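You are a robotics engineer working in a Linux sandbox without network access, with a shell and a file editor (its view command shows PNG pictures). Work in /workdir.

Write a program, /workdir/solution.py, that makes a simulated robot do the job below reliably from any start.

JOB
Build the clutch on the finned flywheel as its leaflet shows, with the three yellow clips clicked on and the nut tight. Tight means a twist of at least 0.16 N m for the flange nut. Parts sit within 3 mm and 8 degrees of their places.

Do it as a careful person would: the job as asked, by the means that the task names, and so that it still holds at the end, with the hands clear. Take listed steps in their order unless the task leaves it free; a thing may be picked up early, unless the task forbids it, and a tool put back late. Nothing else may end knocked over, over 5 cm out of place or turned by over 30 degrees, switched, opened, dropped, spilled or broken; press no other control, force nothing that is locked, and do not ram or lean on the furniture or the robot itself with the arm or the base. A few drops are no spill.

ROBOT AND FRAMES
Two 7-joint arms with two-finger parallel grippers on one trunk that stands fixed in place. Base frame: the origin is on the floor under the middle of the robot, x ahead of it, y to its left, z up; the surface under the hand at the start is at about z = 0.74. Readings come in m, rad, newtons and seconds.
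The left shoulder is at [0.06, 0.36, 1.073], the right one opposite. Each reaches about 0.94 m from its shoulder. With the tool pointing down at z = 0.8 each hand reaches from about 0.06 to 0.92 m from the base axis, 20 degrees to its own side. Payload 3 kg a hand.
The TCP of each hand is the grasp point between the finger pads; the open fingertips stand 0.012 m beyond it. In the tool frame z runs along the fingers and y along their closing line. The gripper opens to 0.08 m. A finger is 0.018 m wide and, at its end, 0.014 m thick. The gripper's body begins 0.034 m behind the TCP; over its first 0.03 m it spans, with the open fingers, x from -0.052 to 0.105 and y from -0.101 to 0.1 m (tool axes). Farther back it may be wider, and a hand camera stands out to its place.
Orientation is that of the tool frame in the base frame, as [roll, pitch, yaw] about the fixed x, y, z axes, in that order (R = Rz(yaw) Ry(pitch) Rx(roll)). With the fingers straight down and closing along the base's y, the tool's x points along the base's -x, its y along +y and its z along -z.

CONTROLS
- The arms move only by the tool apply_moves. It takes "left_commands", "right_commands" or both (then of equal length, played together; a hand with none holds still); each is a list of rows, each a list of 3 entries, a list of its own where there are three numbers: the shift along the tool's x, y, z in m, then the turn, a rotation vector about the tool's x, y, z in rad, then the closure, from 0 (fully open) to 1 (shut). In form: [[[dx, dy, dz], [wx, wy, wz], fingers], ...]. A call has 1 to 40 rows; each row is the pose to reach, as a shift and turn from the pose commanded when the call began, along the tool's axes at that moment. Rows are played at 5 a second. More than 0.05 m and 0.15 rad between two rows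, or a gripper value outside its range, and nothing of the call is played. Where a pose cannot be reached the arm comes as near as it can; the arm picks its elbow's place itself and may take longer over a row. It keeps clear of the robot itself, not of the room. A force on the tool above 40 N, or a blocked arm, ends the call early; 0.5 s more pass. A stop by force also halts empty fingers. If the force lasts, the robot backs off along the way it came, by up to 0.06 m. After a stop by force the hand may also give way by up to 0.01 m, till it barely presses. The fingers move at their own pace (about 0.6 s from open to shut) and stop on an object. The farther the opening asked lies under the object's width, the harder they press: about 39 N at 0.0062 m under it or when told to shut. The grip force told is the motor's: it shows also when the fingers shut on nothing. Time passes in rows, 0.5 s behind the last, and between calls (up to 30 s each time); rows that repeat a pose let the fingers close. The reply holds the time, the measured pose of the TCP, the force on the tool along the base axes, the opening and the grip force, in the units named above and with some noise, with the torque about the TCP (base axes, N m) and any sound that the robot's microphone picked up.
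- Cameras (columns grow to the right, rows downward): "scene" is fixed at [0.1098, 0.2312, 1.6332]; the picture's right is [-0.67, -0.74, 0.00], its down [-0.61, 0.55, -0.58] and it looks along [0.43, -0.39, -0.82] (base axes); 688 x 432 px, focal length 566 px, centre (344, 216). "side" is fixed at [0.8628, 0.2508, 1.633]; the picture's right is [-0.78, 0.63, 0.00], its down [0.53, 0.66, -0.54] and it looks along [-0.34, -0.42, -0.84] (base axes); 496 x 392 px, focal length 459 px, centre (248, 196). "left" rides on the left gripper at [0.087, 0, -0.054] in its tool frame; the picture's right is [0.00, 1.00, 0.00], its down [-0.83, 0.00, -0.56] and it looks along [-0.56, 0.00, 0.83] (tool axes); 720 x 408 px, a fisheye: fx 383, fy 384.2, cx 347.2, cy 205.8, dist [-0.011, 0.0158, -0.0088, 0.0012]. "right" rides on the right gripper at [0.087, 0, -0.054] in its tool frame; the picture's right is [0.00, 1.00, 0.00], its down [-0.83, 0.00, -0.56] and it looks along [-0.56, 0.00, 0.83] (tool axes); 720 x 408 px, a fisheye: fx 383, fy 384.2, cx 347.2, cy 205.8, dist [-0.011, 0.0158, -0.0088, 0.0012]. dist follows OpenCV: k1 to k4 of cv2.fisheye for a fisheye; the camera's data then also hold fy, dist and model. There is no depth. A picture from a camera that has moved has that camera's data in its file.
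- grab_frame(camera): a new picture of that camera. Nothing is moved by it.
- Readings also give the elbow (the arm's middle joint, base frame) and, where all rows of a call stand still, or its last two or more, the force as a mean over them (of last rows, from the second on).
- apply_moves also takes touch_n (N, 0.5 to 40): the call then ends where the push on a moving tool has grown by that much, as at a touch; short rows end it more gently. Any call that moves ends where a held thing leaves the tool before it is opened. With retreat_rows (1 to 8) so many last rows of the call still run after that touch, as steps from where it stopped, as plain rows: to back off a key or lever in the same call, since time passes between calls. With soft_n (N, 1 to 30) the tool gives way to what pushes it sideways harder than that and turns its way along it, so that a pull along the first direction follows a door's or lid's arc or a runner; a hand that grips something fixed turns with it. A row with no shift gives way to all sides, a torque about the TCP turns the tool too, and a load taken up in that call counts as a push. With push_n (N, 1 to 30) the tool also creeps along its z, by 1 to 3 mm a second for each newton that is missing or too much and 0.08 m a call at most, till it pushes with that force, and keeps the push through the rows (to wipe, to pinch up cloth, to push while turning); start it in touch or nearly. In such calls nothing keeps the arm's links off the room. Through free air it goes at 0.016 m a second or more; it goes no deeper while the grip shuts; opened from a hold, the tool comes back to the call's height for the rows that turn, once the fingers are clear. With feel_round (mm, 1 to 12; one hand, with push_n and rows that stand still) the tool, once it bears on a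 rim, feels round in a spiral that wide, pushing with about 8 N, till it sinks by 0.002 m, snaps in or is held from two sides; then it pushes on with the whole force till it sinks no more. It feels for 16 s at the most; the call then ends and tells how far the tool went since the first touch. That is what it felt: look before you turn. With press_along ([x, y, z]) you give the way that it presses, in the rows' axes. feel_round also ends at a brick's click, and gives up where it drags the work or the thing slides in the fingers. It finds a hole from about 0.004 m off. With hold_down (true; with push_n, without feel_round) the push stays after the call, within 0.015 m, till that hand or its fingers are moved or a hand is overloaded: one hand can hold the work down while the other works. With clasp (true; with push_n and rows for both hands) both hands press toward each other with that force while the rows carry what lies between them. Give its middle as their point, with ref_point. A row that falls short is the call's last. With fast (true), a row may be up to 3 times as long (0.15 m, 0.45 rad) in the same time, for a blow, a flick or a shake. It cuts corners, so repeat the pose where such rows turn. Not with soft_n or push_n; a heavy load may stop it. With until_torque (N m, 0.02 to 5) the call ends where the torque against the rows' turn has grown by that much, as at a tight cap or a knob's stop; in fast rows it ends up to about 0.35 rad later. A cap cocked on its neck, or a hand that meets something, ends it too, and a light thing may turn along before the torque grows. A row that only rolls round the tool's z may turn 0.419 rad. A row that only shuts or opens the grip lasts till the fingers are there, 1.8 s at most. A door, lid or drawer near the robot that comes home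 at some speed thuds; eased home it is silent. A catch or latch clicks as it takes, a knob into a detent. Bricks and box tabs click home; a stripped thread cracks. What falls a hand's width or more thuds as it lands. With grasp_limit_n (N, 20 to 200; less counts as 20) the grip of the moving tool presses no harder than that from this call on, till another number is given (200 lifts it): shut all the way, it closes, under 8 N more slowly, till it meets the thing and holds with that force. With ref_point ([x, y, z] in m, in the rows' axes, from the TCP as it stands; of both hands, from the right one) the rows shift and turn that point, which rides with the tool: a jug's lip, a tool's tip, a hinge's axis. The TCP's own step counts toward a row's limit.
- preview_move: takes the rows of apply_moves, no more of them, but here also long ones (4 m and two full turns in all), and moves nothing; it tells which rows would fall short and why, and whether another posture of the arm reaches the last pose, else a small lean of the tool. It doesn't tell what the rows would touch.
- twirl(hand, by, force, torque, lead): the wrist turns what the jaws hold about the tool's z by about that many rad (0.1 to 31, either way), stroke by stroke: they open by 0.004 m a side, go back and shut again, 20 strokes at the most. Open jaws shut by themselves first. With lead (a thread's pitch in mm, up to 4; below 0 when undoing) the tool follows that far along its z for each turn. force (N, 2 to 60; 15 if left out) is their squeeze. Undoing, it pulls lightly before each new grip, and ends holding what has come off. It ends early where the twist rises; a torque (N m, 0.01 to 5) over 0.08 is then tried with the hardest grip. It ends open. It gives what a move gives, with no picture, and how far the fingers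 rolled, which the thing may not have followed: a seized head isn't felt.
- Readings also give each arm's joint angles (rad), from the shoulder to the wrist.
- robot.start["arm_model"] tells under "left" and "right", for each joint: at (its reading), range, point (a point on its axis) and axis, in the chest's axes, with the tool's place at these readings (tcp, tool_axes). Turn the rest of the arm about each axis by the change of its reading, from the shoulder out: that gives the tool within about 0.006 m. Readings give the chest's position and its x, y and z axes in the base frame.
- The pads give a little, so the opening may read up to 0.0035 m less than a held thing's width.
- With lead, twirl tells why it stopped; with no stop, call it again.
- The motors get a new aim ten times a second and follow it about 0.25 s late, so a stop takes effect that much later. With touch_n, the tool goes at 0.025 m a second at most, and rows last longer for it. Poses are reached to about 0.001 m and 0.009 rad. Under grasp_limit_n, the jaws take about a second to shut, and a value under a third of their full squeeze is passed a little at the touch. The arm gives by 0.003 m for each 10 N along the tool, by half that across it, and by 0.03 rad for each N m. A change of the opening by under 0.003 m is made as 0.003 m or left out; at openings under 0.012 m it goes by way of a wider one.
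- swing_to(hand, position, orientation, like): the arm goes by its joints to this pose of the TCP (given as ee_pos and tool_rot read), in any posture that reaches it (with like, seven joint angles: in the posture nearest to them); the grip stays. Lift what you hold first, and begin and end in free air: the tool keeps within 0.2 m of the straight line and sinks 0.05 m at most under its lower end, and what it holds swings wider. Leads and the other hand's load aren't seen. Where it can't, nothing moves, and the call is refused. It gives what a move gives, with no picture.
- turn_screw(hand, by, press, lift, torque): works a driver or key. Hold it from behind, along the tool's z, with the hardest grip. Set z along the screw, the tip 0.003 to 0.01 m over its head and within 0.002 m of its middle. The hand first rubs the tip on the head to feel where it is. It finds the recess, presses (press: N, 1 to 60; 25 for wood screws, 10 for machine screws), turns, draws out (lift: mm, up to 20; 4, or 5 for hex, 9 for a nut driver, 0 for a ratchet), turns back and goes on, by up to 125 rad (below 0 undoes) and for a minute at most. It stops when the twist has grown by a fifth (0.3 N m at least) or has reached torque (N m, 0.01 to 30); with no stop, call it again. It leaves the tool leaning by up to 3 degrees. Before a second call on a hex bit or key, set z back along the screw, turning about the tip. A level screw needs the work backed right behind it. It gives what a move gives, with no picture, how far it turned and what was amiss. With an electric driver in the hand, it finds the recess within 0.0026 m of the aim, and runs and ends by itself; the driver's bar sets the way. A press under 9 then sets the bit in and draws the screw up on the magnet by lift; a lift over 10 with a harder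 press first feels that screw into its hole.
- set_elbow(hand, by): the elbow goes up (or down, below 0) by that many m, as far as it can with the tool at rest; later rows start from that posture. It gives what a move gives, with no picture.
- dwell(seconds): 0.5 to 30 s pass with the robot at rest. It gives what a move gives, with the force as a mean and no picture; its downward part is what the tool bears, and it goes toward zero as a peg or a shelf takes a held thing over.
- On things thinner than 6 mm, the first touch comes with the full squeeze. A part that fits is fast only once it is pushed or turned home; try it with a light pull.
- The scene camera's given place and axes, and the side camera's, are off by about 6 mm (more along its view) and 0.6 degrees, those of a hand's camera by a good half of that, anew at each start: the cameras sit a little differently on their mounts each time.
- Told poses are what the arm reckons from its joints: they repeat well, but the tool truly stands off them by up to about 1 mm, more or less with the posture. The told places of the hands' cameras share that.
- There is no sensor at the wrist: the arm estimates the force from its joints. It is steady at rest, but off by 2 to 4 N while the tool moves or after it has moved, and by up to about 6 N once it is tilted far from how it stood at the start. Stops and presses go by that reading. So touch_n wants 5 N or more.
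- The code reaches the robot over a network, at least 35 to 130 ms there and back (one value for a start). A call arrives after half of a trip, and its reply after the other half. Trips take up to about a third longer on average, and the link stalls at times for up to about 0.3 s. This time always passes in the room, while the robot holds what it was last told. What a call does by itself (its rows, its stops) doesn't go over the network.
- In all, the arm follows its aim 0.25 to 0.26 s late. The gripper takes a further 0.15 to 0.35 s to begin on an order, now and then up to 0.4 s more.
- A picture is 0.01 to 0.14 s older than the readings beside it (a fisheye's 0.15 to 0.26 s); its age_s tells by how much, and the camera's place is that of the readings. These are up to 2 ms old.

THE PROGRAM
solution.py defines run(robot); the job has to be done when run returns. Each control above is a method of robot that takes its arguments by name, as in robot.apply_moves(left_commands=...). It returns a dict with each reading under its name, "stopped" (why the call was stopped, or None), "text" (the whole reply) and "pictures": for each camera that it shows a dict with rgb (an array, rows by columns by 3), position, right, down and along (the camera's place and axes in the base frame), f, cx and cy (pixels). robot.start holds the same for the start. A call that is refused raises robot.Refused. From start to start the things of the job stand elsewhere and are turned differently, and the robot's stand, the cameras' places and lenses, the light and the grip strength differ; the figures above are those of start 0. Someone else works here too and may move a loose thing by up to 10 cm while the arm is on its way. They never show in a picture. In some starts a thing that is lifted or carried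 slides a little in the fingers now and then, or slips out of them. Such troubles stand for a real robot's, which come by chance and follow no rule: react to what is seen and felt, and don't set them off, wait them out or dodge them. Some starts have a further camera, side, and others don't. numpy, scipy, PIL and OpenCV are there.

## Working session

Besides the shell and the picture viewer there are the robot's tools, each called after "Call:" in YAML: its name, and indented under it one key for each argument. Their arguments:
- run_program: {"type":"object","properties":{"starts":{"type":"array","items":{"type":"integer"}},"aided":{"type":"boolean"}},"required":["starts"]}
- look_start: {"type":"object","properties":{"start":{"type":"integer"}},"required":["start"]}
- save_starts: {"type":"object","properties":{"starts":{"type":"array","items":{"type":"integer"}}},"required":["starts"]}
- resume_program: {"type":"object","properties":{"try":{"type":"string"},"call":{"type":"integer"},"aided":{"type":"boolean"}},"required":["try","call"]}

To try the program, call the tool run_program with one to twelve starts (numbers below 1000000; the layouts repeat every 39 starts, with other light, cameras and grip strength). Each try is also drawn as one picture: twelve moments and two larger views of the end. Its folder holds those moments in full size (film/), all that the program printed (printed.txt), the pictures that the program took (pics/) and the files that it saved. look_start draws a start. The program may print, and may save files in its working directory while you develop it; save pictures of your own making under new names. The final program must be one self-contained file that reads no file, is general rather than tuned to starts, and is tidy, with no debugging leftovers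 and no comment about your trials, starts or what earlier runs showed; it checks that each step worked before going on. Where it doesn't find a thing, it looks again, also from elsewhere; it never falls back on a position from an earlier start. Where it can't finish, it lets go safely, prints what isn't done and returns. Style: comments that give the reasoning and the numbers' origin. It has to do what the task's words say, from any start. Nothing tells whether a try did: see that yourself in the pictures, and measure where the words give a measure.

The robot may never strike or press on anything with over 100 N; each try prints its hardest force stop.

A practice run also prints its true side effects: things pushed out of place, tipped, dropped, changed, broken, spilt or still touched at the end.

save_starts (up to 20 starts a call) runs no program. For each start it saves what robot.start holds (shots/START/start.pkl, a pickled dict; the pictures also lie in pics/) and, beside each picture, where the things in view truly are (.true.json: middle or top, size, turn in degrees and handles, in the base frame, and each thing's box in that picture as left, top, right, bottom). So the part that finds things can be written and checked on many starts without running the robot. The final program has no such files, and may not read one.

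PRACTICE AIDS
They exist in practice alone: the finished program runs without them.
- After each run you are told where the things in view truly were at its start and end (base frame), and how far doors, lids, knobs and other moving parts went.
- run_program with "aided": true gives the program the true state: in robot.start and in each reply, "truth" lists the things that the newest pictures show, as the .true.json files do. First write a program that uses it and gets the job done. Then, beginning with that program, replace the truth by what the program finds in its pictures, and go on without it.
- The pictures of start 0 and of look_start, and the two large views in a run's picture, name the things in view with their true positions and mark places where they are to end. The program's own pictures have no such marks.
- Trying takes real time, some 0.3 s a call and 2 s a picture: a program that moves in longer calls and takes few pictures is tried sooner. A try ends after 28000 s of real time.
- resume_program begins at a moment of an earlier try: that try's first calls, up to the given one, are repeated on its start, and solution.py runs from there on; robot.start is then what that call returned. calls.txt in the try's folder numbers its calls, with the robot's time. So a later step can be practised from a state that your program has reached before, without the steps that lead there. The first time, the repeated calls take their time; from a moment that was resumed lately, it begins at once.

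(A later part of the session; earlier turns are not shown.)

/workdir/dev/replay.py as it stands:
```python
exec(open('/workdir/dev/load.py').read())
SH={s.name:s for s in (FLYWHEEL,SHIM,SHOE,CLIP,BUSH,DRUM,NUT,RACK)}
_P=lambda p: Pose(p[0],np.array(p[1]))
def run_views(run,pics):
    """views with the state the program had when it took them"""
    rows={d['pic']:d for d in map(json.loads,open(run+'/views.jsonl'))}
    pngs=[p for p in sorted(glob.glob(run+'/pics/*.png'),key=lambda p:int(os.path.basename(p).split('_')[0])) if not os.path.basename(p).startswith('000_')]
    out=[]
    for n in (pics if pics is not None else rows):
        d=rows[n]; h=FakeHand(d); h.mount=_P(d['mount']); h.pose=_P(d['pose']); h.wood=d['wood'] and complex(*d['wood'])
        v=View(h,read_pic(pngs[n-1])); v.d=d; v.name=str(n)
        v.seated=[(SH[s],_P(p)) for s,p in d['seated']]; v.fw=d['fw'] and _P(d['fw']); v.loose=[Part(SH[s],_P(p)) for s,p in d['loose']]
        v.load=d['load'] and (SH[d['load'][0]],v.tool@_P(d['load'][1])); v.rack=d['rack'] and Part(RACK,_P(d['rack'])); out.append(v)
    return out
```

Call:
run_program:
  starts: [113,133,135,138,153,117,124,114,154,155,156,158]

```text
start 113: the program ran to its end; ended at 1043 s after 829 calls; force stops 1, the hardest at 47 N; side effects: none; picture: runs/056_start113/film.png
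truly, at the start (base frame, m): finned flywheel middle [0.64, -0.267, 0.776], turned 51.0 degrees; copper shim middle [0.745, 0.036, 0.756], turned -90.0 degrees; clutch shoe middle [0.783, -0.137, 0.746], turned -146.0 degrees; copper shim middle [0.745, -0.01, 0.756], turned -90.0 degrees; clutch shoe middle [0.663, -0.106, 0.746], turned -151.0 degrees; copper shim middle [0.745, -0.056, 0.756], turned -90.0 degrees; clutch shoe middle [0.677, -0.028, 0.746], turned 131.0 degrees; bronze bush middle [0.87, -0.192, 0.756], turned 16.0 degrees; clutch drum middle [0.847, -0.496, 0.76], turned -104.0 degrees; pivot clip middle [0.773, -0.363, 0.744], turned -7.0 degrees; pivot clip middle [0.807, -0.196, 0.744], turned -123.0 degrees; pivot clip middle [0.814, -0.296, 0.744], turned -58.0 degrees; flange nut middle [0.891, -0.113, 0.747], turned -147.0 degrees; valve cap middle [0.745, 0.231, 0.751], turned -90.0 degrees; valve cap middle [0.745, 0.303, 0.751], turned -90.0 degrees; inlet strainer middle [0.83, 0.27, 0.766], turned -90.0 degrees
truly, at the end (base frame, m): finned flywheel middle [0.711, -0.308, 0.776], turned 33.0 degrees; copper shim middle [0.699, -0.331, 0.761], turned -97.0 degrees; clutch shoe middle [0.69, -0.301, 0.768], turned 122.0 degrees; copper shim middle [0.697, -0.287, 0.761], turned -147.0 degrees; clutch shoe middle [0.716, -0.33, 0.768], turned -115.0 degrees; copper shim middle [0.737, -0.307, 0.761], turned 92.0 degrees; clutch shoe middle [0.729, -0.293, 0.768], turned 2.0 degrees; bronze bush middle [0.712, -0.308, 0.786], turned -119.0 degrees; clutch drum middle [0.712, -0.309, 0.782], turned -28.0 degrees; pivot clip middle [0.737, -0.307, 0.778], turned 40.0 degrees; pivot clip middle [0.7, -0.331, 0.778], turned -75.0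 degrees; pivot clip middle [0.697, -0.287, 0.778], turned 49.0 degrees; flange nut middle [0.711, -0.308, 0.809], turned -73.0 degrees
Setback 1: the pictures of the flywheel do not agree.
Putting it back, as the bush has slid in the fingers.
Setback 2: the nut has left the fingers.
Putting it back, as the nut has slid in the fingers.
The clutch is built.

start 133: the program ran to its end; ended at 937 s after 677 calls; force stops 0; side effects: none; picture: runs/056_start133/film.png
truly, at the start (base frame, m): finned flywheel middle [0.624, -0.105, 0.776], turned 78.0 degrees; copper shim middle [0.695, 0.086, 0.756], turned -90.0 degrees; clutch shoe middle [0.602, 0.03, 0.746], turned 125.0 degrees; copper shim middle [0.697, 0.054, 0.747], turned -90.0 degrees; clutch shoe middle [0.628, 0.128, 0.746], turned 78.0 degrees; copper shim middle [0.696, 0.009, 0.747], turned -82.0 degrees; clutch shoe middle [0.634, -0.209, 0.746], turned 95.0 degrees; bronze bush middle [0.735, -0.262, 0.756], turned -123.0 degrees; clutch drum middle [0.873, -0.415, 0.76], turned 120.0 degrees; pivot clip middle [0.686, -0.301, 0.744], turned 28.0 degrees; pivot clip middle [0.841, -0.094, 0.744], turned -50.0 degrees; pivot clip middle [0.769, -0.175, 0.744], turned -69.0 degrees; flange nut middle [0.663, -0.365, 0.747], turned 90.0 degrees; valve cap middle [0.695, 0.281, 0.751], turned -90.0 degrees
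truly, at the end (base frame, m): finned flywheel middle [0.624, -0.105, 0.776], turned 78.0 degrees; copper shim middle [0.695, 0.086, 0.756], turned -90.0 degrees; clutch shoe middle [0.602, 0.03, 0.746], turned 125.0 degrees; copper shim middle [0.704, 0.065, 0.754], turned -90.0 degrees; clutch shoe middle [0.628, 0.128, 0.746], turned 78.0 degrees; copper shim middle [0.599, -0.1, 0.761], turned -170.0 degrees; clutch shoe middle [0.634, -0.209, 0.746], turned 95.0 degrees; bronze bush middle [0.735, -0.262, 0.756], turned -123.0 degrees; clutch drum middle [0.873, -0.415, 0.76], turned 120.0 degrees; pivot clip middle [0.686, -0.301, 0.744], turned 28.0 degrees; pivot clip middle [0.841, -0.094, 0.744], turned -50.0 degrees; pivot clip middle [0.769, -0.175, 0.744], turned -69.0 degrees; flange nut middle [0.663, -0.365, 0.747], turned 90.0 degrees; valve cap middle [0.695, 0.353, 0.751], turned -90.0 degrees; valve cap middle [0.695, 0.425, 0.751], turned -90.0 degrees; valve cap middle [0.695, 0.281, 0.751], turned -90.0 degrees
Setback 1: the shim has left the fingers.
Setback 2: the jaws closed to 1.3 mm on the shim.
Setback 3: the left hand did not get where it was sent.
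Setback 4: the jaws closed to 1.3 mm on the shim.
Setback 5: the jaws closed to 1.1 mm on the shim.
Setback 6: the shim is not where it was.
Setback 7: the jaws closed to 1.3 mm on the shim.
Given up, as the jaws closed to 1.3 mm on the shim. Not done: 2 x shim, 3 x shoe, 3 x clip, 1 x bush, 1 x drum, 1 x nut.

start 135: the program ran to its end; ended at 808 s after 604 calls; force stops 1, the hardest at 40 N; side effects: none; picture: runs/056_start135/film.png
truly, at the start (base frame, m): finned flywheel middle [0.564, -0.081, 0.776], turned 23.0 degrees; copper shim middle [0.695, 0.086, 0.756], turned -90.0 degrees; clutch shoe middle [0.866, -0.159, 0.746], turned -159.0 degrees; copper shim middle [0.691, 0.029, 0.751], turned -96.0 degrees; clutch shoe middle [0.589, 0.115, 0.746], turned -10.0 degrees; copper shim middle [0.695, -0.006, 0.756], turned -90.0 degrees; clutch shoe middle [0.861, 0.09, 0.746], turned -175.0 degrees; bronze bush middle [0.746, -0.313, 0.756], turned 180.0 degrees; clutch drum middle [0.581, -0.298, 0.76], turned -108.0 degrees; pivot clip middle [0.668, -0.159, 0.744], turned -108.0 degrees; pivot clip middle [0.738, -0.106, 0.744], turned 30.0 degrees; pivot clip middle [0.657, -0.393, 0.744], turned 5.0 degrees; flange nut middle [0.722, -0.414, 0.747], turned -140.0 degrees; valve cap middle [0.695, 0.281, 0.751], turned -90.0 degrees; valve cap middle [0.695, 0.353, 0.751], turned -90.0 degrees; inlet strainer middle [0.78, 0.32, 0.766], turned -90.0 degrees
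truly, at the end (base frame, m): finned flywheel middle [0.573, -0.082, 0.776], turned 8.0 degrees; copper shim middle [0.553, -0.097, 0.761], turned -52.0 degrees; clutch shoe middle [0.568, -0.104, 0.768], turned -142.0 degrees; clutch shoe middle [0.557, -0.066, 0.768], turned 99.0 degrees; copper shim middle [0.57, -0.056, 0.761], turned -171.0 degrees; clutch shoe middle [0.595, -0.075, 0.768], turned -21.0 degrees; bronze bush middle [0.574, -0.082, 0.786], turned -166.0 degrees; clutch drum middle [0.574, -0.081, 0.782], turned -112.0 degrees; pivot clip middle [0.57, -0.057, 0.778], turned 51.0 degrees; pivot clip middle [0.553, -0.098, 0.778], turned 54.0 degrees; pivot clip middle [0.597, -0.091, 0.778], turned 165.0 degrees; flange nut middle [0.573, -0.082, 0.809], turned 134.0 degrees; valve cap middle [0.695, 0.353, 0.751], turned -90.0 degrees; valve cap middle [0.695, 0.425, 0.751], turned -90.0 degrees; valve cap middle [0.695, 0.281, 0.751], turned -90.0 degrees
The clutch is built.

start 138: the program ran to its end; ended at 867 s after 656 calls; force stops 0; side effects: none; picture: runs/056_start138/film.png
truly, at the start (base frame, m): finned flywheel middle [0.73, -0.159, 0.776], turned -83.0 degrees; copper shim middle [0.645, 0.086, 0.756], turned -90.0 degrees; clutch shoe middle [0.653, 0.178, 0.746], turned -92.0 degrees; copper shim middle [0.645, 0.04, 0.756], turned -90.0 degrees; clutch shoe middle [0.558, -0.156, 0.746], turned -140.0 degrees; copper shim middle [0.645, -0.006, 0.756], turned -90.0 degrees; clutch shoe middle [0.556, -0.066, 0.746], turned -27.0 degrees; bronze bush middle [0.756, -0.026, 0.756], turned 177.0 degrees; clutch drum middle [0.752, -0.304, 0.76], turned -8.0 degrees; pivot clip middle [0.668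, -0.408, 0.744], turned 163.0 degrees; pivot clip middle [0.486, -0.134, 0.744], turned 40.0 degrees; pivot clip middle [0.533, -0.363, 0.744], turned 8.0 degrees; flange nut middle [0.896, -0.375, 0.747], turned 41.0 degrees; valve cap middle [0.645, 0.281, 0.751], turned -90.0 degrees; inlet strainer middle [0.73, 0.32, 0.766], turned -90.0 degrees; air chamber middle [0.81, 0.32, 0.777], turned -90.0 degrees
truly, at the end (base frame, m): finned flywheel middle [0.721, -0.158, 0.776], turned -90.0 degrees; clutch shoe middle [0.739, -0.145, 0.768], turned 0.0 degrees; clutch shoe middle [0.7, -0.151, 0.768], turned 121.0 degrees; clutch shoe middle [0.724, -0.181, 0.768], turned -119.0 degrees; bronze bush middle [0.722, -0.159, 0.786], turned 179.0 degrees; clutch drum middle [0.722, -0.159, 0.782], turned -30.0 degrees; pivot clip middle [0.747, -0.158, 0.778], turned -143.0 degrees; flange nut middle [0.721, -0.158, 0.809], turned 123.0 degrees; valve cap middle [0.645, 0.353, 0.751], turned -90.0 degrees; valve cap middle [0.645, 0.425, 0.751], turned -90.0 degrees; valve cap middle [0.645, 0.281, 0.751], turned -90.0 degrees
Setback 1: the clip is not where it was.
The clutch is built.

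start 153: the program ran to its end; ended at 980 s after 784 calls; force stops 0; side effects: none; picture: runs/056_start153/film.png
truly, at the start (base frame, m): finned flywheel middle [0.634, -0.139, 0.776], turned -54.0 degrees; copper shim middle [0.693, 0.063, 0.747], turned -95.0 degrees; clutch shoe middle [0.793, -0.024, 0.746], turned -133.0 degrees; copper shim middle [0.695, 0.04, 0.756], turned -90.0 degrees; clutch shoe middle [0.713, 0.151, 0.746], turned 35.0 degrees; copper shim middle [0.695, -0.006, 0.756], turned -90.0 degrees; clutch shoe middle [0.626, -0.01, 0.746], turned 114.0 degrees; bronze bush middle [0.797, -0.193, 0.756], turned -63.0 degrees; clutch drum middle [0.73, -0.308, 0.76], turned 105.0 degrees; pivot clip middle [0.878, -0.267, 0.744], turned 117.0 degrees; pivot clip middle [0.526, -0.186, 0.744], turned -12.0 degrees; pivot clip middle [0.761, -0.408, 0.744], turned -85.0 degrees; flange nut middle [0.846, -0.339, 0.747], turned 172.0 degrees; valve cap middle [0.695, 0.281, 0.751], turned -90.0 degrees; valve cap middle [0.695, 0.353, 0.751], turned -90.0 degrees; inlet strainer middle [0.78, 0.32, 0.766], turned -90.0 degrees
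truly, at the end (base frame, m): finned flywheel middle [0.646, -0.137, 0.776], turned -74.0 degrees; copper shim middle [0.64, -0.161, 0.761], turned -126.0 degrees; clutch shoe middle [0.655, -0.157, 0.768], turned -102.0 degrees; copper shim middle [0.627, -0.119, 0.761], turned -134.0 degrees; clutch shoe middle [0.659, -0.118, 0.768], turned 17.0 degrees; copper shim middle [0.67, -0.13, 0.761], turned 113.0 degrees; clutch shoe middle [0.623, -0.135, 0.768], turned 136.0 degrees; bronze bush middle [0.646, -0.137, 0.786], turned -76.0 degrees; clutch drum middle [0.646, -0.136, 0.782], turned 105.0 degrees; pivot clip middle [0.64, -0.161, 0.778], turned 148.0 degrees; pivot clip middle [0.627, -0.119, 0.778], turned -99.0 degrees; flange nut middle [0.646, -0.137, 0.809], turned -58.0 degrees; valve cap middle [0.695, 0.353, 0.751], turned -90.0 degrees; valve cap middle [0.695, 0.425, 0.751], turned -90.0 degrees; valve cap middle [0.695, 0.281, 0.751], turned -90.0 degrees
Setback 1: the shoe has left the fingers.
Setback 2: the shoe has left the fingers.
Putting it back, as the drum has slid in the fingers.
Putting it back, as the nut has slid in the fingers.
The clutch is built.

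start 117: the program ran to its end; ended at 1101 s after 867 calls; force stops 1, the hardest at 40 N; side effects: none; picture: runs/056_start117/film.png
truly, at the start (base frame, m): finned flywheel middle [0.431, -0.136, 0.776], turned -100.0 degrees; copper shim middle [0.595, 0.086, 0.756], turned -90.0 degrees; clutch shoe middle [0.564, -0.233, 0.746], turned -167.0 degrees; copper shim middle [0.591, 0.052, 0.751], turned -98.0 degrees; clutch shoe middle [0.666, -0.112, 0.746], turned 10.0 degrees; copper shim middle [0.594, 0.011, 0.747], turned -93.0 degrees; clutch shoe middle [0.465, 0.036, 0.746], turned -29.0 degrees; bronze bush middle [0.549, -0.317, 0.756], turned -179.0 degrees; clutch drum middle [0.708, -0.421, 0.76], turned -175.0 degrees; pivot clip middle [0.721, -0.231, 0.744], turned 33.0 degrees; pivot clip middle [0.783, -0.221, 0.744], turned 154.0 degrees; pivot clip middle [0.535, -0.073, 0.744], turned 118.0 degrees; flange nut middle [0.691, -0.046, 0.747], turned 120.0 degrees; valve cap middle [0.595, 0.281, 0.751], turned -90.0 degrees; valve cap middle [0.595, 0.353, 0.751], turned -90.0 degrees; inlet strainer middle [0.68, 0.32, 0.766], turned -90.0 degrees
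truly, at the end (base frame, m): finned flywheel middle [0.433, -0.134, 0.776], turned -134.0 degrees; clutch shoe middle [0.425, -0.113, 0.768], turned 76.0 degrees; clutch shoe middle [0.456, -0.137, 0.768], turned -44.0 degrees; clutch shoe middle [0.42, -0.153, 0.768], turned -165.0 degrees; bronze bush middle [0.433, -0.134, 0.786], turned 178.0 degrees; clutch drum middle [0.434, -0.134, 0.782], turned -135.0 degrees; flange nut middle [0.433, -0.134, 0.809], turned -123.0 degrees; valve cap middle [0.595, 0.353, 0.751], turned -90.0 degrees; valve cap middle [0.595, 0.425, 0.751], turned -90.0 degrees; valve cap middle [0.595, 0.281, 0.751], turned -90.0 degrees; inlet strainer middle [0.68, 0.32, 0.766], turned -90.0 degrees; sealing ring middle [0.68, 0.415, 0.757], turned -90.0 degrees
Setback 1: the shim has left the fingers.
Setback 2: the shoe has left the fingers.
Putting it back, as the shoe has slid in the fingers.
Setback 3: the shoe has left the fingers.
Setback 4: the nut has left the fingers.
The clutch is built.

start 124: the program ran to its end; ended at 688 s after 567 calls; force stops 0; side effects: none; picture: runs/056_start124/film.png
truly, at the start (base frame, m): finned flywheel middle [0.633, -0.13, 0.776], turned 68.0 degrees; copper shim middle [0.595, 0.086, 0.756], turned -90.0 degrees; clutch shoe middle [0.744, -0.189, 0.746], turned 17.0 degrees; copper shim middle [0.595, 0.04, 0.756], turned -90.0 degrees; clutch shoe middle [0.718, 0.03, 0.746], turned 56.0 degrees; copper shim middle [0.601, 0.009, 0.747], turned -87.0 degrees; clutch shoe middle [0.613, 0.123, 0.746], turned -139.0 degrees; bronze bush middle [0.533, -0.112, 0.756], turned 19.0 degrees; clutch drum middle [0.691, -0.357, 0.76], turned -113.0 degrees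; pivot clip middle [0.629, -0.237, 0.744], turned 54.0 degrees; pivot clip middle [0.454, -0.258, 0.744], turned 152.0 degrees; pivot clip middle [0.55, -0.277, 0.744], turned -138.0 degrees; flange nut middle [0.48, -0.002, 0.747], turned -44.0 degrees; valve cap middle [0.595, 0.281, 0.751], turned -90.0 degrees; inlet strainer middle [0.68, 0.32, 0.766], turned -90.0 degrees; air chamber middle [0.76, 0.32, 0.777], turned -90.0 degrees
truly, at the end (base frame, m): finned flywheel middle [0.648, -0.128, 0.776], turned 40.0 degrees; copper shim middle [0.639, -0.153, 0.761], turned -111.0 degrees; clutch shoe middle [0.655, -0.15, 0.768], turned -111.0 degrees; copper shim middle [0.632, -0.109, 0.761], turned -140.0 degrees; clutch shoe middle [0.664, -0.112, 0.768], turned 10.0 degrees; copper shim middle [0.673, -0.124, 0.761], turned 14.0 degrees; clutch shoe middle [0.626, -0.123, 0.768], turned 130.0 degrees; bronze bush middle [0.648, -0.129, 0.786], turned 10.0 degrees; clutch drum middle [0.649, -0.129, 0.782], turned -140.0 degrees; pivot clip middle [0.673, -0.124, 0.778], turned 169.0 degrees; pivot clip middle [0.639, -0.152, 0.778], turned -154.0 degrees; flange nut middle [0.648, -0.128, 0.809], turned 54.0 degrees; valve cap middle [0.595, 0.353, 0.751], turned -90.0 degrees; valve cap middle [0.595, 0.425, 0.751], turned -90.0 degrees; valve cap middle [0.595, 0.281, 0.751], turned -90.0 degrees; inlet strainer middle [0.68, 0.32, 0.766], turned -90.0 degrees
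The clutch is built.

start 114: the program ran to its end; ended at 928 s after 715 calls; force stops 0; side effects: none; picture: runs/056_start114/film.png
truly, at the start (base frame, m): finned flywheel middle [0.634, -0.139, 0.776], turned -54.0 degrees; copper shim middle [0.693, 0.063, 0.747], turned -95.0 degrees; clutch shoe middle [0.793, -0.024, 0.746], turned -133.0 degrees; copper shim middle [0.695, 0.04, 0.756], turned -90.0 degrees; clutch shoe middle [0.713, 0.151, 0.746], turned 35.0 degrees; copper shim middle [0.695, -0.006, 0.756], turned -90.0 degrees; clutch shoe middle [0.626, -0.009, 0.746], turned 114.0 degrees; bronze bush middle [0.797, -0.193, 0.756], turned -63.0 degrees; clutch drum middle [0.731, -0.307, 0.76], turned 105.0 degrees; pivot clip middle [0.878, -0.266, 0.744], turned 117.0 degrees; pivot clip middle [0.526, -0.186, 0.744], turned -12.0 degrees; pivot clip middle [0.761, -0.407, 0.744], turned -85.0 degrees; flange nut middle [0.846, -0.339, 0.747], turned 172.0 degrees; valve cap middle [0.695, 0.281, 0.751], turned -90.0 degrees; valve cap middle [0.695, 0.353, 0.751], turned -90.0 degrees; inlet strainer middle [0.78, 0.32, 0.766], turned -90.0 degrees
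truly, at the end (base frame, m): finned flywheel middle [0.645, -0.141, 0.776], turned -77.0 degrees; copper shim middle [0.638, -0.166, 0.761], turned -130.0 degrees; clutch shoe middle [0.623, -0.137, 0.768], turned 134.0 degrees; copper shim middle [0.628, -0.122, 0.761], turned -137.0 degrees; clutch shoe middle [0.653, -0.162, 0.768], turned -106.0 degrees; copper shim middle [0.67, -0.136, 0.761], turned 103.0 degrees; clutch shoe middle [0.66, -0.124, 0.768], turned 13.0 degrees; bronze bush middle [0.646, -0.141, 0.786], turned -78.0 degrees; clutch drum middle [0.646, -0.141, 0.782], turned 102.0 degrees; pivot clip middle [0.638, -0.165, 0.778], turned 144.0 degrees; pivot clip middle [0.67, -0.136, 0.778], turned 167.0 degrees; pivot clip middle [0.628, -0.122, 0.778], turned -104.0 degrees; flange nut middle [0.645, -0.141, 0.809], turned 178.0 degrees; valve cap middle [0.695, 0.353, 0.751], turned -90.0 degrees; valve cap middle [0.695, 0.425, 0.751], turned -90.0 degrees; valve cap middle [0.695, 0.281, 0.751], turned -90.0 degrees
Setback 1: the shoe has left the fingers.
Setback 2: the shoe is not where it was.
The clutch is built.

start 154: the program ran to its end; ended at 776 s after 590 calls; force stops 1, the hardest at 40 N; side effects: none; picture: runs/056_start154/film.png
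truly, at the start (base frame, m): finned flywheel middle [0.425, -0.024, 0.776], turned -127.0 degrees; copper shim middle [0.595, 0.086, 0.756], turned -90.0 degrees; clutch shoe middle [0.725, -0.154, 0.746], turned -137.0 degrees; copper shim middle [0.595, 0.04, 0.756], turned -90.0 degrees; clutch shoe middle [0.649, -0.123, 0.746], turned 168.0 degrees; copper shim middle [0.595, -0.006, 0.756], turned -90.0 degrees; clutch shoe middle [0.767, 0.095, 0.746], turned -3.0 degrees; bronze bush middle [0.665, -0.366, 0.756], turned 167.0 degrees; clutch drum middle [0.688, -0.261, 0.76], turned 37.0 degrees; pivot clip middle [0.676, 0.026, 0.744], turned 126.0 degrees; pivot clip middle [0.772, -0.347, 0.744], turned -148.0 degrees; pivot clip middle [0.689, -0.064, 0.744], turned 26.0 degrees; flange nut middle [0.544, -0.14, 0.747], turned -178.0 degrees; valve cap middle [0.595, 0.281, 0.751], turned -90.0 degrees; valve cap middle [0.595, 0.353, 0.751], turned -90.0 degrees; inlet strainer middle [0.68, 0.32, 0.766], turned -90.0 degrees
truly, at the end (base frame, m): finned flywheel middle [0.436, -0.022, 0.776], turned -158.0 degrees; copper shim middle [0.452, -0.002, 0.761], turned 176.0 degrees; clutch shoe middle [0.456, -0.034, 0.768], turned -68.0 degrees; copper shim middle [0.445, -0.046, 0.761], turned 22.0 degrees; clutch shoe middle [0.416, -0.033, 0.768], turned 172.0 degrees; copper shim middle [0.411, -0.018, 0.761], turned -98.0 degrees; clutch shoe middle [0.436, 0.001, 0.768], turned 51.0 degrees; bronze bush middle [0.437, -0.022, 0.786], turned 134.0 degrees; clutch drum middle [0.437, -0.022, 0.782], turned 21.0 degrees; pivot clip middle [0.411, -0.018, 0.778], turned 88.0 degrees; pivot clip middle [0.452, -0.002, 0.778], turned 48.0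 degrees; pivot clip middle [0.446, -0.046, 0.778], turned 107.0 degrees; flange nut middle [0.436, -0.022, 0.809], turned -106.0 degrees; valve cap middle [0.595, 0.353, 0.751], turned -90.0 degrees; valve cap middle [0.595, 0.425, 0.751], turned -90.0 degrees; valve cap middle [0.595, 0.281, 0.751], turned -90.0 degrees
The clutch is built.

start 155: the program ran to its end; ended at 942 s after 701 calls; force stops 0; side effects: none; picture: runs/056_start155/film.png
truly, at the start (base frame, m): finned flywheel middle [0.456, -0.062, 0.776], turned -37.0 degrees; copper shim middle [0.595, 0.086, 0.756], turned -90.0 degrees; clutch shoe middle [0.573, -0.159, 0.746], turned 55.0 degrees; copper shim middle [0.595, 0.04, 0.756], turned -90.0 degrees; clutch shoe middle [0.636, 0.216, 0.746], turned 77.0 degrees; copper shim middle [0.59, 0.008, 0.747], turned -90.0 degrees; clutch shoe middle [0.695, -0.06, 0.746], turned 145.0 degrees; bronze bush middle [0.649, -0.239, 0.756], turned 24.0 degrees; clutch drum middle [0.382, -0.236, 0.76], turned 100.0 degrees; pivot clip middle [0.771, -0.183, 0.744], turned 15.0 degrees; pivot clip middle [0.697, -0.305, 0.744], turned 102.0 degrees; pivot clip middle [0.524, -0.431, 0.744], turned -3.0 degrees; flange nut middle [0.564, -0.377, 0.747], turned -2.0 degrees; valve cap middle [0.595, 0.281, 0.751], turned -90.0 degrees; inlet strainer middle [0.68, 0.32, 0.766], turned -90.0 degrees; air chamber middle [0.76, 0.32, 0.777], turned -90.0 degrees
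truly, at the end (base frame, m): finned flywheel middle [0.466, -0.061, 0.776], turned -65.0 degrees; copper shim middle [0.463, -0.087, 0.761], turned -4.0 degrees; clutch shoe middle [0.476, -0.041, 0.768], turned 25.0 degrees; clutch shoe middle [0.477, -0.08, 0.768], turned -94.0 degrees; clutch shoe middle [0.442, -0.062, 0.768], turned 145.0 degrees; bronze bush middle [0.466, -0.061, 0.786], turned 22.0 degrees; clutch drum middle [0.466, -0.061, 0.782], turned 54.0 degrees; pivot clip middle [0.489, -0.05, 0.778], turned -138.0 degrees; pivot clip middle [0.445, -0.046, 0.778], turned -53.0 degrees; flange nut middle [0.466, -0.061, 0.809], turned 128.0 degrees; valve cap middle [0.595, 0.353, 0.751], turned -90.0 degrees; valve cap middle [0.595, 0.425, 0.751], turned -90.0 degrees; valve cap middle [0.595, 0.281, 0.751], turned -90.0 degrees; inlet strainer middle [0.68, 0.32, 0.766], turned -90.0 degrees; sealing ring middle [0.68, 0.415, 0.757], turned -90.0 degrees
Setback 1: the shoe has left the fingers.
Setback 2: the jaws closed to 0.0 mm on the shoe.
Putting it back, as the nut has slid in the fingers.
The clutch is built.

start 156: the program ran to its end; ended at 913 s after 723 calls; force stops 0; side effects: none; picture: runs/056_start156/film.png
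truly, at the start (base frame, m): finned flywheel middle [0.431, -0.136, 0.776], turned -100.0 degrees; copper shim middle [0.595, 0.086, 0.756], turned -90.0 degrees; clutch shoe middle [0.564, -0.233, 0.746], turned -167.0 degrees; copper shim middle [0.591, 0.052, 0.751], turned -98.0 degrees; clutch shoe middle [0.666, -0.112, 0.746], turned 10.0 degrees; copper shim middle [0.594, 0.011, 0.747], turned -93.0 degrees; clutch shoe middle [0.465, 0.036, 0.746], turned -29.0 degrees; bronze bush middle [0.549, -0.317, 0.756], turned -179.0 degrees; clutch drum middle [0.708, -0.421, 0.76], turned -175.0 degrees; pivot clip middle [0.721, -0.231, 0.744], turned 33.0 degrees; pivot clip middle [0.783, -0.221, 0.744], turned 154.0 degrees; pivot clip middle [0.535, -0.073, 0.744], turned 118.0 degrees; flange nut middle [0.691, -0.046, 0.747], turned 120.0 degrees; valve cap middle [0.595, 0.281, 0.751], turned -90.0 degrees; inlet strainer middle [0.68, 0.32, 0.766], turned -90.0 degrees; valve cap middle [0.595, 0.353, 0.751], turned -90.0 degrees
truly, at the end (base frame, m): finned flywheel middle [0.434, -0.137, 0.776], turned -114.0 degrees; clutch shoe middle [0.418, -0.121, 0.768], turned 96.0 degrees; clutch shoe middle [0.456, -0.132, 0.768], turned -24.0 degrees; clutch shoe middle [0.427, -0.159, 0.768], turned -144.0 degrees; bronze bush middle [0.434, -0.137, 0.786], turned -162.0 degrees; clutch drum middle [0.434, -0.137, 0.782], turned -55.0 degrees; pivot clip middle [0.413, -0.152, 0.778], turned 54.0 degrees; pivot clip middle [0.457, -0.148, 0.778], turned -46.0 degrees; pivot clip middle [0.431, -0.112, 0.778], turned -161.0 degrees; flange nut middle [0.434, -0.137, 0.809], turned -102.0 degrees; valve cap middle [0.595, 0.353, 0.751], turned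 -90.0 degrees; valve cap middle [0.595, 0.425, 0.751], turned -90.0 degrees; valve cap middle [0.595, 0.281, 0.751], turned -90.0 degrees; inlet strainer middle [0.68, 0.32, 0.766], turned -90.0 degrees; sealing ring middle [0.68, 0.415, 0.757], turned -90.0 degrees
Setback 1: the shim has left the fingers.
Setback 2: the shoe has left the fingers.
Putting it back, as the drum has slid in the fingers.
The clutch is built.

start 158: the program ran to its end; ended at 784 s after 596 calls; force stops 0; side effects: none; picture: runs/056_start158/film.png
truly, at the start (base frame, m): finned flywheel middle [0.468, -0.159, 0.776], turned 91.0 degrees; copper shim middle [0.595, 0.086, 0.756], turned -90.0 degrees; clutch shoe middle [0.701, -0.121, 0.746], turned -144.0 degrees; copper shim middle [0.595, 0.04, 0.756], turned -90.0 degrees; clutch shoe middle [0.71, 0.044, 0.746], turned 3.0 degrees; copper shim middle [0.595, -0.006, 0.756], turned -90.0 degrees; clutch shoe middle [0.503, 0.004, 0.746], turned 69.0 degrees; bronze bush middle [0.732, -0.302, 0.756], turned 49.0 degrees; clutch drum middle [0.619, -0.305, 0.76], turned 158.0 degrees; pivot clip middle [0.777, -0.02, 0.744], turned -159.0 degrees; pivot clip middle [0.55, -0.48, 0.744], turned -125.0 degrees; pivot clip middle [0.64, -0.048, 0.744], turned 156.0 degrees; flange nut middle [0.617, -0.148, 0.747], turned 117.0 degrees; valve cap middle [0.595, 0.281, 0.751], turned -90.0 degrees; inlet strainer middle [0.68, 0.32, 0.766], turned -90.0 degrees; valve cap middle [0.595, 0.353, 0.751], turned -90.0 degrees
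truly, at the end (base frame, m): finned flywheel middle [0.472, -0.161, 0.776], turned 73.0 degrees; copper shim middle [0.491, -0.143, 0.761], turned 117.0 degrees; clutch shoe middle [0.45, -0.169, 0.768], turned 162.0 degrees; copper shim middle [0.478, -0.186, 0.761], turned 14.0 degrees; clutch shoe middle [0.49, -0.175, 0.768], turned -75.0 degrees; copper shim middle [0.447, -0.154, 0.761], turned -107.0 degrees; clutch shoe middle [0.476, -0.139, 0.768], turned 45.0 degrees; bronze bush middle [0.472, -0.161, 0.786], turned 12.0 degrees; clutch drum middle [0.473, -0.161, 0.782], turned 133.0 degrees; pivot clip middle [0.491, -0.143, 0.778], turned 3.0 degrees; pivot clip middle [0.448, -0.153, 0.778], turned 152.0 degrees; flange nut middle [0.472, -0.161, 0.809], turned -86.0 degrees; valve cap middle [0.595, 0.353, 0.751], turned -90.0 degrees; valve cap middle [0.595, 0.425, 0.751], turned -90.0 degrees; valve cap middle [0.595, 0.281, 0.751], turned -90.0 degrees; inlet strainer middle [0.68, 0.32, 0.766], turned -90.0 degrees
The clutch is built.
```

```bash
cd /workdir; grep -E "leant|blocked|passed its limit|other arm|out of reach|hardest press" runs/056_*/log.txt | cut -c1-260; echo; grep -nE "take |find_rest|PRINT|study|examine|any_way|left the tool|locate ->" runs/056_start133/log.txt | cut -c1-200 | head -90
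```

```text
runs/056_start113/log.txt: 398   479   . r [ 680.3 -289.8   45.5] o12.9 g26 F [-1.5, -1.6, 0.5] Tz 0.02 e-202 {'touch_n': 28} ['heard: snap', 'stopped in row 17 (right hand): the force on the tool passed its limit at 47 N (the readings are from after th']
runs/056_start117/log.txt: 249   303    . r [310.6  10.   12. ] o14.9 g42 F [0.7, 0.0, 0.9] Tz 0.21 e-188  ['stopped in row 1 (right hand): the force on the tool passed its limit at 40 N (the readings are from after the']
runs/056_start135/log.txt: 479   611   . r [565.6 -81.3  59. ] o33.6 g41 F [0.3, -1.1, -0.1] Tz 0.1 e-262 {'push_n': 28} ['stopped in row 9 (right hand): the force on the tool passed its limit at 40 N (the readings are from after the']
runs/056_start154/log.txt: 428   537     . r [425.  -25.   56.1] o22.6 g0 F [-0.6, 0.9, 1.6] Tz -0.04 e-233 {'push_n': 15} ['stopped in row 2 (right hand): the force on the tool passed its limit at 40 N (the readings are from after the']

53:  46    60    find_rest -> [696.4   9.    6. ] y0.0 t0.00 m0.95 
54:  46    60    find_rest -> [697.6  54.    6. ] y0.0 t0.00 m0.98 
55:  46    60    find_rest -> [695.7  86.4  15. ] y0.0 t0.00 m0.89 
63:  50    68   locate -> True flywheel [ 624.9 -105.6    0. ] y47.0 t0.00 m0.80 
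75:  59    82   examine shim [696.4   9.    6. ] y0.0 t0.00 right yaw 1.57 lean 0.00 feel 1
79:  62    87    locate -> True shim [696.5   9.3   6. ] y0.0 t0.00 m1.00 
80:  62    87   take shim [696.5   9.3   6. ] y0.0 t0.00 right yaw 1.57 lean 0.00 feel 1
123:  91   120   examine shim [697.6  54.    6. ] y0.0 t0.00 right yaw 1.57 lean 0.00 feel 1
127:  94   124    locate -> True shim [697.6  54.2   6. ] y0.0 t0.00 m1.00 
128:  94   124   take shim [697.6  54.2   6. ] y0.0 t0.00 right yaw 1.57 lean 0.00 feel 1
145: 111   143  PRINT Setback 1: the shim has left the fingers.
272: 226   292    find_rest -> [701.3  64.2   0.5] y0.0 t0.00 m0.48 
273: 226   292    find_rest -> [695.7  86.2  15.5] y0.0 t0.00 m0.98 
281: 230   298   locate -> True flywheel [ 624.2 -105.1    0.5] y48.2 t0.00 m0.81 
284: 230   298   examine shim [701.3  64.2   0.5] y0.0 t0.00 right yaw 1.57 lean 0.00 feel 1
288: 233   302    locate -> False shim [701.3  64.2   0.5] y0.0 t0.00 m0.16 
289: 233   302    study ['shim'] [701.3  64.2]
302: 244   318       any_way shim [695.7  64.9] [698.1  65.5  11.2] y94.1 t1.44 merit 0.78 m0.78
303: 244   318       any_way shim [701.3  64.2] [697.1  65.1  13.5] y96.7 t1.44 merit 0.71 m0.71
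304: 244   318    study -> shim [698.1  65.5  11.2] y94.1 t1.44 ax [-0.99  0.1   0.13] 
306: 244   318    examine shim [698.1  65.5  11.2] y94.1 t1.44 left yaw -1.57 lean 0.15 feel 0
310: 247   325     locate -> True shim [697.2  64.1  11.2] y94.1 t1.44 m0.84 
311: 247   325    take shim [697.2  64.1  11.2] y94.1 t1.44 left yaw -1.57 lean 0.00 feel 0
322: 257   336  PRINT Setback 2: the jaws closed to 1.3 mm on the shim.
375: 304   399    find_rest -> [703.4  65.2   0.5] y0.0 t0.00 m0.45 
376: 304   399    find_rest -> [695.4  86.2  15.5] y0.0 t0.00 m0.97 
384: 308   406   locate -> True flywheel [ 624.6 -104.9    0.5] y48.2 t0.00 m0.80 
387: 308   406   examine shim [695.4  86.2  15.5] y0.0 t0.00 right yaw 1.57 lean 0.00 feel 1
391: 311   409    locate -> True shim [695.5  86.3  15.5] y0.0 t0.00 m1.00 
393: 311   409    examine shim [695.5  86.3  15.5] y0.0 t0.00 left yaw 0.00 lean 0.00 feel 0
399: 315   418     locate -> True shim [694.3  86.   15.5] y0.0 t0.00 m1.00 
400: 315   418    take shim [694.3  86.   15.5] y0.0 t0.00 left yaw 0.00 lean 0.00 feel 0
408: 323   426  PRINT Setback 3: the left hand did not get where it was sent.
460: 369   486    find_rest -> [703.5  64.3   0.5] y0.0 t0.00 m0.52 
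461: 369   486    find_rest -> [695.3  86.3  15.5] y0.0 t0.00 m0.98 
469: 373   492   locate -> True flywheel [ 624.2 -105.3    0.5] y48.0 t0.00 m0.80 
472: 373   492   examine shim [703.5  64.3   0.5] y0.0 t0.00 right yaw 1.57 lean 0.00 feel 1
476: 376   496    locate -> False shim [703.5  64.3   0.5] y0.0 t0.00 m0.16 
477: 376   496    study ['shim'] [703.5  64.3]
490: 387   512       any_way shim [697.4  65.1] [698.7  65.2  13.5] y97.3 t1.46 merit 0.78 m0.78
491: 387   512       any_way shim [703.5  64.3] [700.7  66.9   8.7] y111.4 t1.42 merit 0.58 m0.58
492: 387   512    study -> shim [698.7  65.2  13.5] y97.3 t1.46 ax [-0.99  0.04  0.11] 
494: 387   512    examine shim [698.7  65.2  13.5] y97.3 t1.46 right yaw 1.57 lean 0.00 feel 0
500: 391   522     locate -> False shim [698.7  65.2  13.5] y97.3 t1.46 m0.52 
501: 391   522     study ['shim'] [698.7  65.2]
514: 402   539        any_way shim [697.2  65. ] [698.9  65.2  13.8] y107.3 t1.41 merit 0.73 m0.73
515: 402   539     study -> shim [698.9  65.2  13.8] y107.3 t1.41 ax [-0.99  0.    0.16] 
516: 402   539    take shim [698.9  65.2  13.8] y107.3 t1.41 right yaw 1.57 lean 0.00 feel 0
529: 413   556  PRINT Setback 4: the jaws closed to 1.3 mm on the shim.
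584: 461   622    find_rest -> [696.3  65.2  15.5] y0.0 t0.00 m0.48 
585: 461   622    find_rest -> [695.3  86.3  15.5] y0.0 t0.00 m0.98 
593: 465   630   locate -> True flywheel [ 624.6 -105.2    0.5] y48.4 t0.00 m0.80 
596: 465   630   examine shim [696.3  65.2  15.5] y0.0 t0.00 right yaw 1.57 lean 0.00 feel 1
600: 468   633    locate -> False shim [696.3  65.2  15.5] y0.0 t0.00 m0.29 
601: 468   633    study ['shim'] [696.3  65.2]
614: 479   650       any_way shim [699.3  65.1] [700.8  65.6  13.1] y100.0 t1.46 merit 0.72 m0.72
615: 479   650    study -> shim [700.8  65.6  13.1] y100.0 t1.46 ax [-0.99  0.03  0.11] 
617: 479   650    examine shim [700.8  65.6  13.1] y100.0 t1.46 left yaw -1.57 lean 0.15 feel 0
621: 482   656     locate -> False shim [700.8  65.6  13.1] y100.0 t1.46 m0.65 
622: 482   656     study ['shim'] [700.8  65.6]
633: 492   668        any_way shim [699.2  64.5] [701.   64.8  13.5] y107.9 t1.43 merit 0.79 m0.79
634: 492   668     study -> shim [701.   64.8  13.5] y107.9 t1.43 ax [-0.99 -0.06  0.14] 
635: 492   668    take shim [701.   64.8  13.5] y107.9 t1.43 left yaw -1.57 lean 0.15 feel 0
645: 501   682  PRINT Setback 5: the jaws closed to 1.1 mm on the shim.
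698: 548   744    find_rest -> [696.7  65.7  15.5] y0.0 t0.00 m0.40 
699: 548   744    find_rest -> [695.4  86.4  15.5] y0.0 t0.00 m0.98 
707: 552   750   locate -> True flywheel [ 624.3 -105.3    0.5] y48.1 t0.00 m0.79 
710: 552   750   examine shim [696.7  65.7  15.5] y0.0 t0.00 right yaw 1.57 lean 0.00 feel 1
714: 555   754    locate -> False shim [696.7  65.7  15.5] y0.0 t0.00 m0.39 
715: 555   754    study ['shim'] [696.7  65.7]
728: 566   771       any_way shim [701.2  65.4] [703.1  65.7  13. ] y100.9 t1.44 merit 0.81 m0.81
729: 566   771       any_way shim [696.7  65.7] [699.8  65.8  12.9] y-98.9 t1.65 merit 0.79 m0.79
730: 566   771    study -> shim [703.1  65.7  13. ] y100.9 t1.44 ax [-0.99  0.03  0.13] 
732: 566   771    examine shim [703.1  65.7  13. ] y100.9 t1.44 right yaw 1.57 lean 0.00 feel 0
738: 570   780     locate -> False shim [703.1  65.7  13. ] y100.9 t1.44 m0.48 
739: 570   780     study ['shim'] [703.1  65.7]
752: 581   797        any_way shim [701.3  65.5] [702.9  65.3  13.9] y102.8 t1.43 merit 0.81 m0.81
753: 581   797     study -> shim [702.9  65.3  13.9] y102.8 t1.43 ax [-0.99  0.01  0.14] 
754: 581   797    take shim [702.9  65.3  13.9] y102.8 t1.43 right yaw 1.57 lean 0.00 feel 0
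762: 587   809  PRINT Setback 6: the shim is not where it was.
816: 634   871    find_rest -> [704.4  65.7   6.5] y0.0 t0.00 m0.48 
817: 634   871    find_rest -> [695.6  86.4  15.5] y0.0 t0.00 m0.95 
825: 638   878   locate -> True flywheel [ 624.2 -105.4    0.5] y48.6 t0.00 m0.80 
828: 638   878   examine shim [704.4  65.7   6.5] y0.0 t0.00 right yaw 1.57 lean 0.00 feel 1
832: 641   881    locate -> False shim [704.4  65.7   6.5] y0.0 t0.00 m0.13 
833: 641   881    study ['shim'] [704.4  65.7]
846: 652   898       any_way shim [701.1  65.6] [702.5  65.9  14.2] y109.4 t1.43 merit 0.77 m0.77
847: 652   898    study -> shim [702.5  65.9  14.2] y109.4 t1.43 ax [-0.99  0.01  0.14] 
849: 652   898    examine shim [702.5  65.9  14.2] y109.4 t1.43 left yaw -1.57 lean 0.15 feel 0
853: 655   904     locate -> False shim [702.5  65.9  14.2] y109.4 t1.43 m0.61 
```

```bash
cd /workdir; sed -n 128,147p runs/056_start133/log.txt | cut -c1-220; sed -n 311,324p runs/056_start133/log.txt | cut -c1-220; sed -n 400,410p runs/056_start133/log.txt | cut -c1-220; cat tmp/v.py tmp/z.py
```

```text
  94   124   take shim [697.6  54.2   6. ] y0.0 t0.00 right yaw 1.57 lean 0.00 feel 1
  95   126    . r [697.6  55.7 100.8] o27.7 g0 F [1.1, -0.2, -2.0] Tz 0.0 e-196  
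  96   127    . r [697.6  55.7 100.8] o19.8 g0 F [1.2, -0.1, -2.0] Tz 0.0 e-196  
  97   128    . r [697.8  55.8  48.6] o19.8 g0 F [-1.5, 1.0, -1.1] Tz 0.14 e-191  
  99   129    look -> pic 27 yaw 1.57 lean 0.00
 100   130    . r [697.4  56.9  39.3] o19.8 g0 F [0.0, 1.7, -0.9] Tz 0.12 e-190  
 101   131    . r [697.7  57.1  40.5] o19.8 g0 F [-0.2, 1.7, -1.9] Tz 0.13 e-190  
 102   132    . r [697.8  56.   39.3] o19.8 g0 F [-0.6, 2.2, -0.9] Tz 0.13 e-190  
 103   133    . r [696.9  56.3  21.2] o19.8 g0 F [0.3, 2.2, 0.6] Tz 0.03 e-189 {'touch_n': 8} 
 104   136    . r [697.1  56.6  19.2] o19.8 g0 F [-0.3, 1.5, -0.1] Tz -0.05 e-188 {'touch_n': 5} ['stopped in row 9 (right hand): the force on the tool changed by as much as was asked; the commanded pose now l']
 105   137    . r [695.4  57.3  19.3] o19.8 g0 F [1.9, 1.7, -1.4] Tz -0.12 e-187 {'touch_n': 8} 
 106   138    . r [695.6  57.4  19.3] o20.0 g1 F [-0.4, 0.4, 3.2] Tz -0.05 e-189  
 107   139    . r [696.1  57.7  19.2] o15.8 g33 F [0.4, 0.7, 3.1] Tz -0.04 e-188  
 109   140    look -> pic 28 yaw 1.58 lean 0.00
 109   140      refit shim [-1.1  0.   0. ] m0.57
 110   142    . r [695.5  56.8  30.5] o1.3 g33 F [-2.0, 1.1, -2.9] Tz 0.07 e-189  
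 111   143    . r [696.1  58.1  34.7] o1.3 g33 F [-0.2, 1.7, -1.9] Tz 0.09 e-190  
 111   143  PRINT Setback 1: the shim has left the fingers.
 112   144  . r [696.3  58.2  34.9] o8.6 g0 F [-0.4, 2.2, -2.5] Tz 0.09 e-190  
 113   146  . r [695.5  57.6 101.2] o8.6 g0 F [0.0, 0.4, -2.7] Tz -0.07 e-198  
 247   325    take shim [697.2  64.1  11.2] y94.1 t1.44 left yaw -1.57 lean 0.00 feel 0
 248   327     . l [697.7  74.2 101.1] o22.4 g0 F [-0.6, 0.6, 1.3] Tz -0.05 e253  
 248   327     route -> (1, True)
 249   328     . l [697.4  63.4 100.7] o22.4 g0 F [0.1, 0.8, 0.7] Tz 0.04 e245 swing 
 250   329     . l [696.7  65.1  51.3] o22.4 g0 F [-0.8, 0.7, 0.5] Tz -0.01 e241  
 252   330     look -> pic 70 yaw -1.57 lean 0.00
 253   331     . l [697.2  62.3  43.7] o22.4 g0 F [-0.3, 1.1, 0.7] Tz -0.04 e239  
 254   332     . l [697.7  62.5  42.9] o22.4 g0 F [-0.3, 1.0, 0.6] Tz -0.12 e240  
 255   333     . l [697.2  63.7  43.2] o22.4 g0 F [-0.4, 0.5, 0.5] Tz 0.0 e240  
 256   335     . l [697.6  63.2  20.7] o22.4 g0 F [0.4, 0.8, 1.6] Tz -0.09 e236 {'touch_n': 8} 
 257   336     . l [697.6  63.2  20.9] o1.3 g33 F [0.6, 0.8, 1.8] Tz -0.09 e236  
 257   336  PRINT Setback 2: the jaws closed to 1.3 mm on the shim.
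 258   338  . l [697.6  63.2  20.9] o8.8 g0 F [0.4, 0.8, 1.6] Tz -0.07 e236  
 259   340  . l [697.5  63.7 100.5] o8.8 g0 F [-0.1, 0.4, 0.2] Tz -0.03 e247  
 315   418    take shim [694.3  86.   15.5] y0.0 t0.00 left yaw 0.00 lean 0.00 feel 0
 316   420     . l [695.2  86.2 100.8] o24.2 g0 F [-0.4, 1.2, 1.3] Tz -0.07 e257  
 317   421     . l [695.1  85.7  55.9] o24.2 g0 F [0.0, 0.1, 1.1] Tz 0.05 e251  
 319   422     look -> pic 88 yaw 0.00 lean 0.00
 320   423     . l [694.3  86.7  47.5] o24.2 g0 F [-0.2, 0.5, 1.1] Tz -0.11 e249  
 321   424     . l [694.2  86.8  47.5] o24.2 g0 F [-0.2, 0.5, 1.1] Tz -0.11 e249  
 322   424     . l [694.6  85.3  47.3] o24.2 g0 F [-0.2, 0.7, 0.6] Tz -0.06 e250  
 323   426     . l [695.4  85.2  33.6] o24.2 g0 F [1.0, 0.6, 2.0] Tz -0.07 e248 {'touch_n': 8} ['stopped in row 6 (left hand): the force on the tool changed by as much as was asked; the commanded pose now li']
 323   426  PRINT Setback 3: the left hand did not get where it was sent.
 324   428  . l [693.7  85.9 100.9] o24.2 g0 F [-0.6, 0.6, -0.5] Tz -0.1 e256  
 324   428  prepare 
exec(open('/workdir/dev/replay.py').read())
run=sys.argv[1]; pics=[int(x) for x in sys.argv[2:]]
vs=run_views('runs/'+run,pics)
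dev_sheet('tmp/v.png',[dev_draw(v,[],sc=1,tag=v.name) for v in vs],2)
# z.py half scale cols run:pic ... : crops round the flywheel with the assembly's edges
exec(open('/workdir/dev/replay.py').read())
half,sc,cols=map(int,sys.argv[1:4]); ims=[]
for a in sys.argv[4:]:
    r,p=a.split(':'); v=run_views('runs/'+r,[int(p)])[0]
    ims.append(dev_draw(v,[],v.fw((0,0,0.045)),half,sc,a[4:]))
dev_sheet('tmp/v.png',ims,cols)
```

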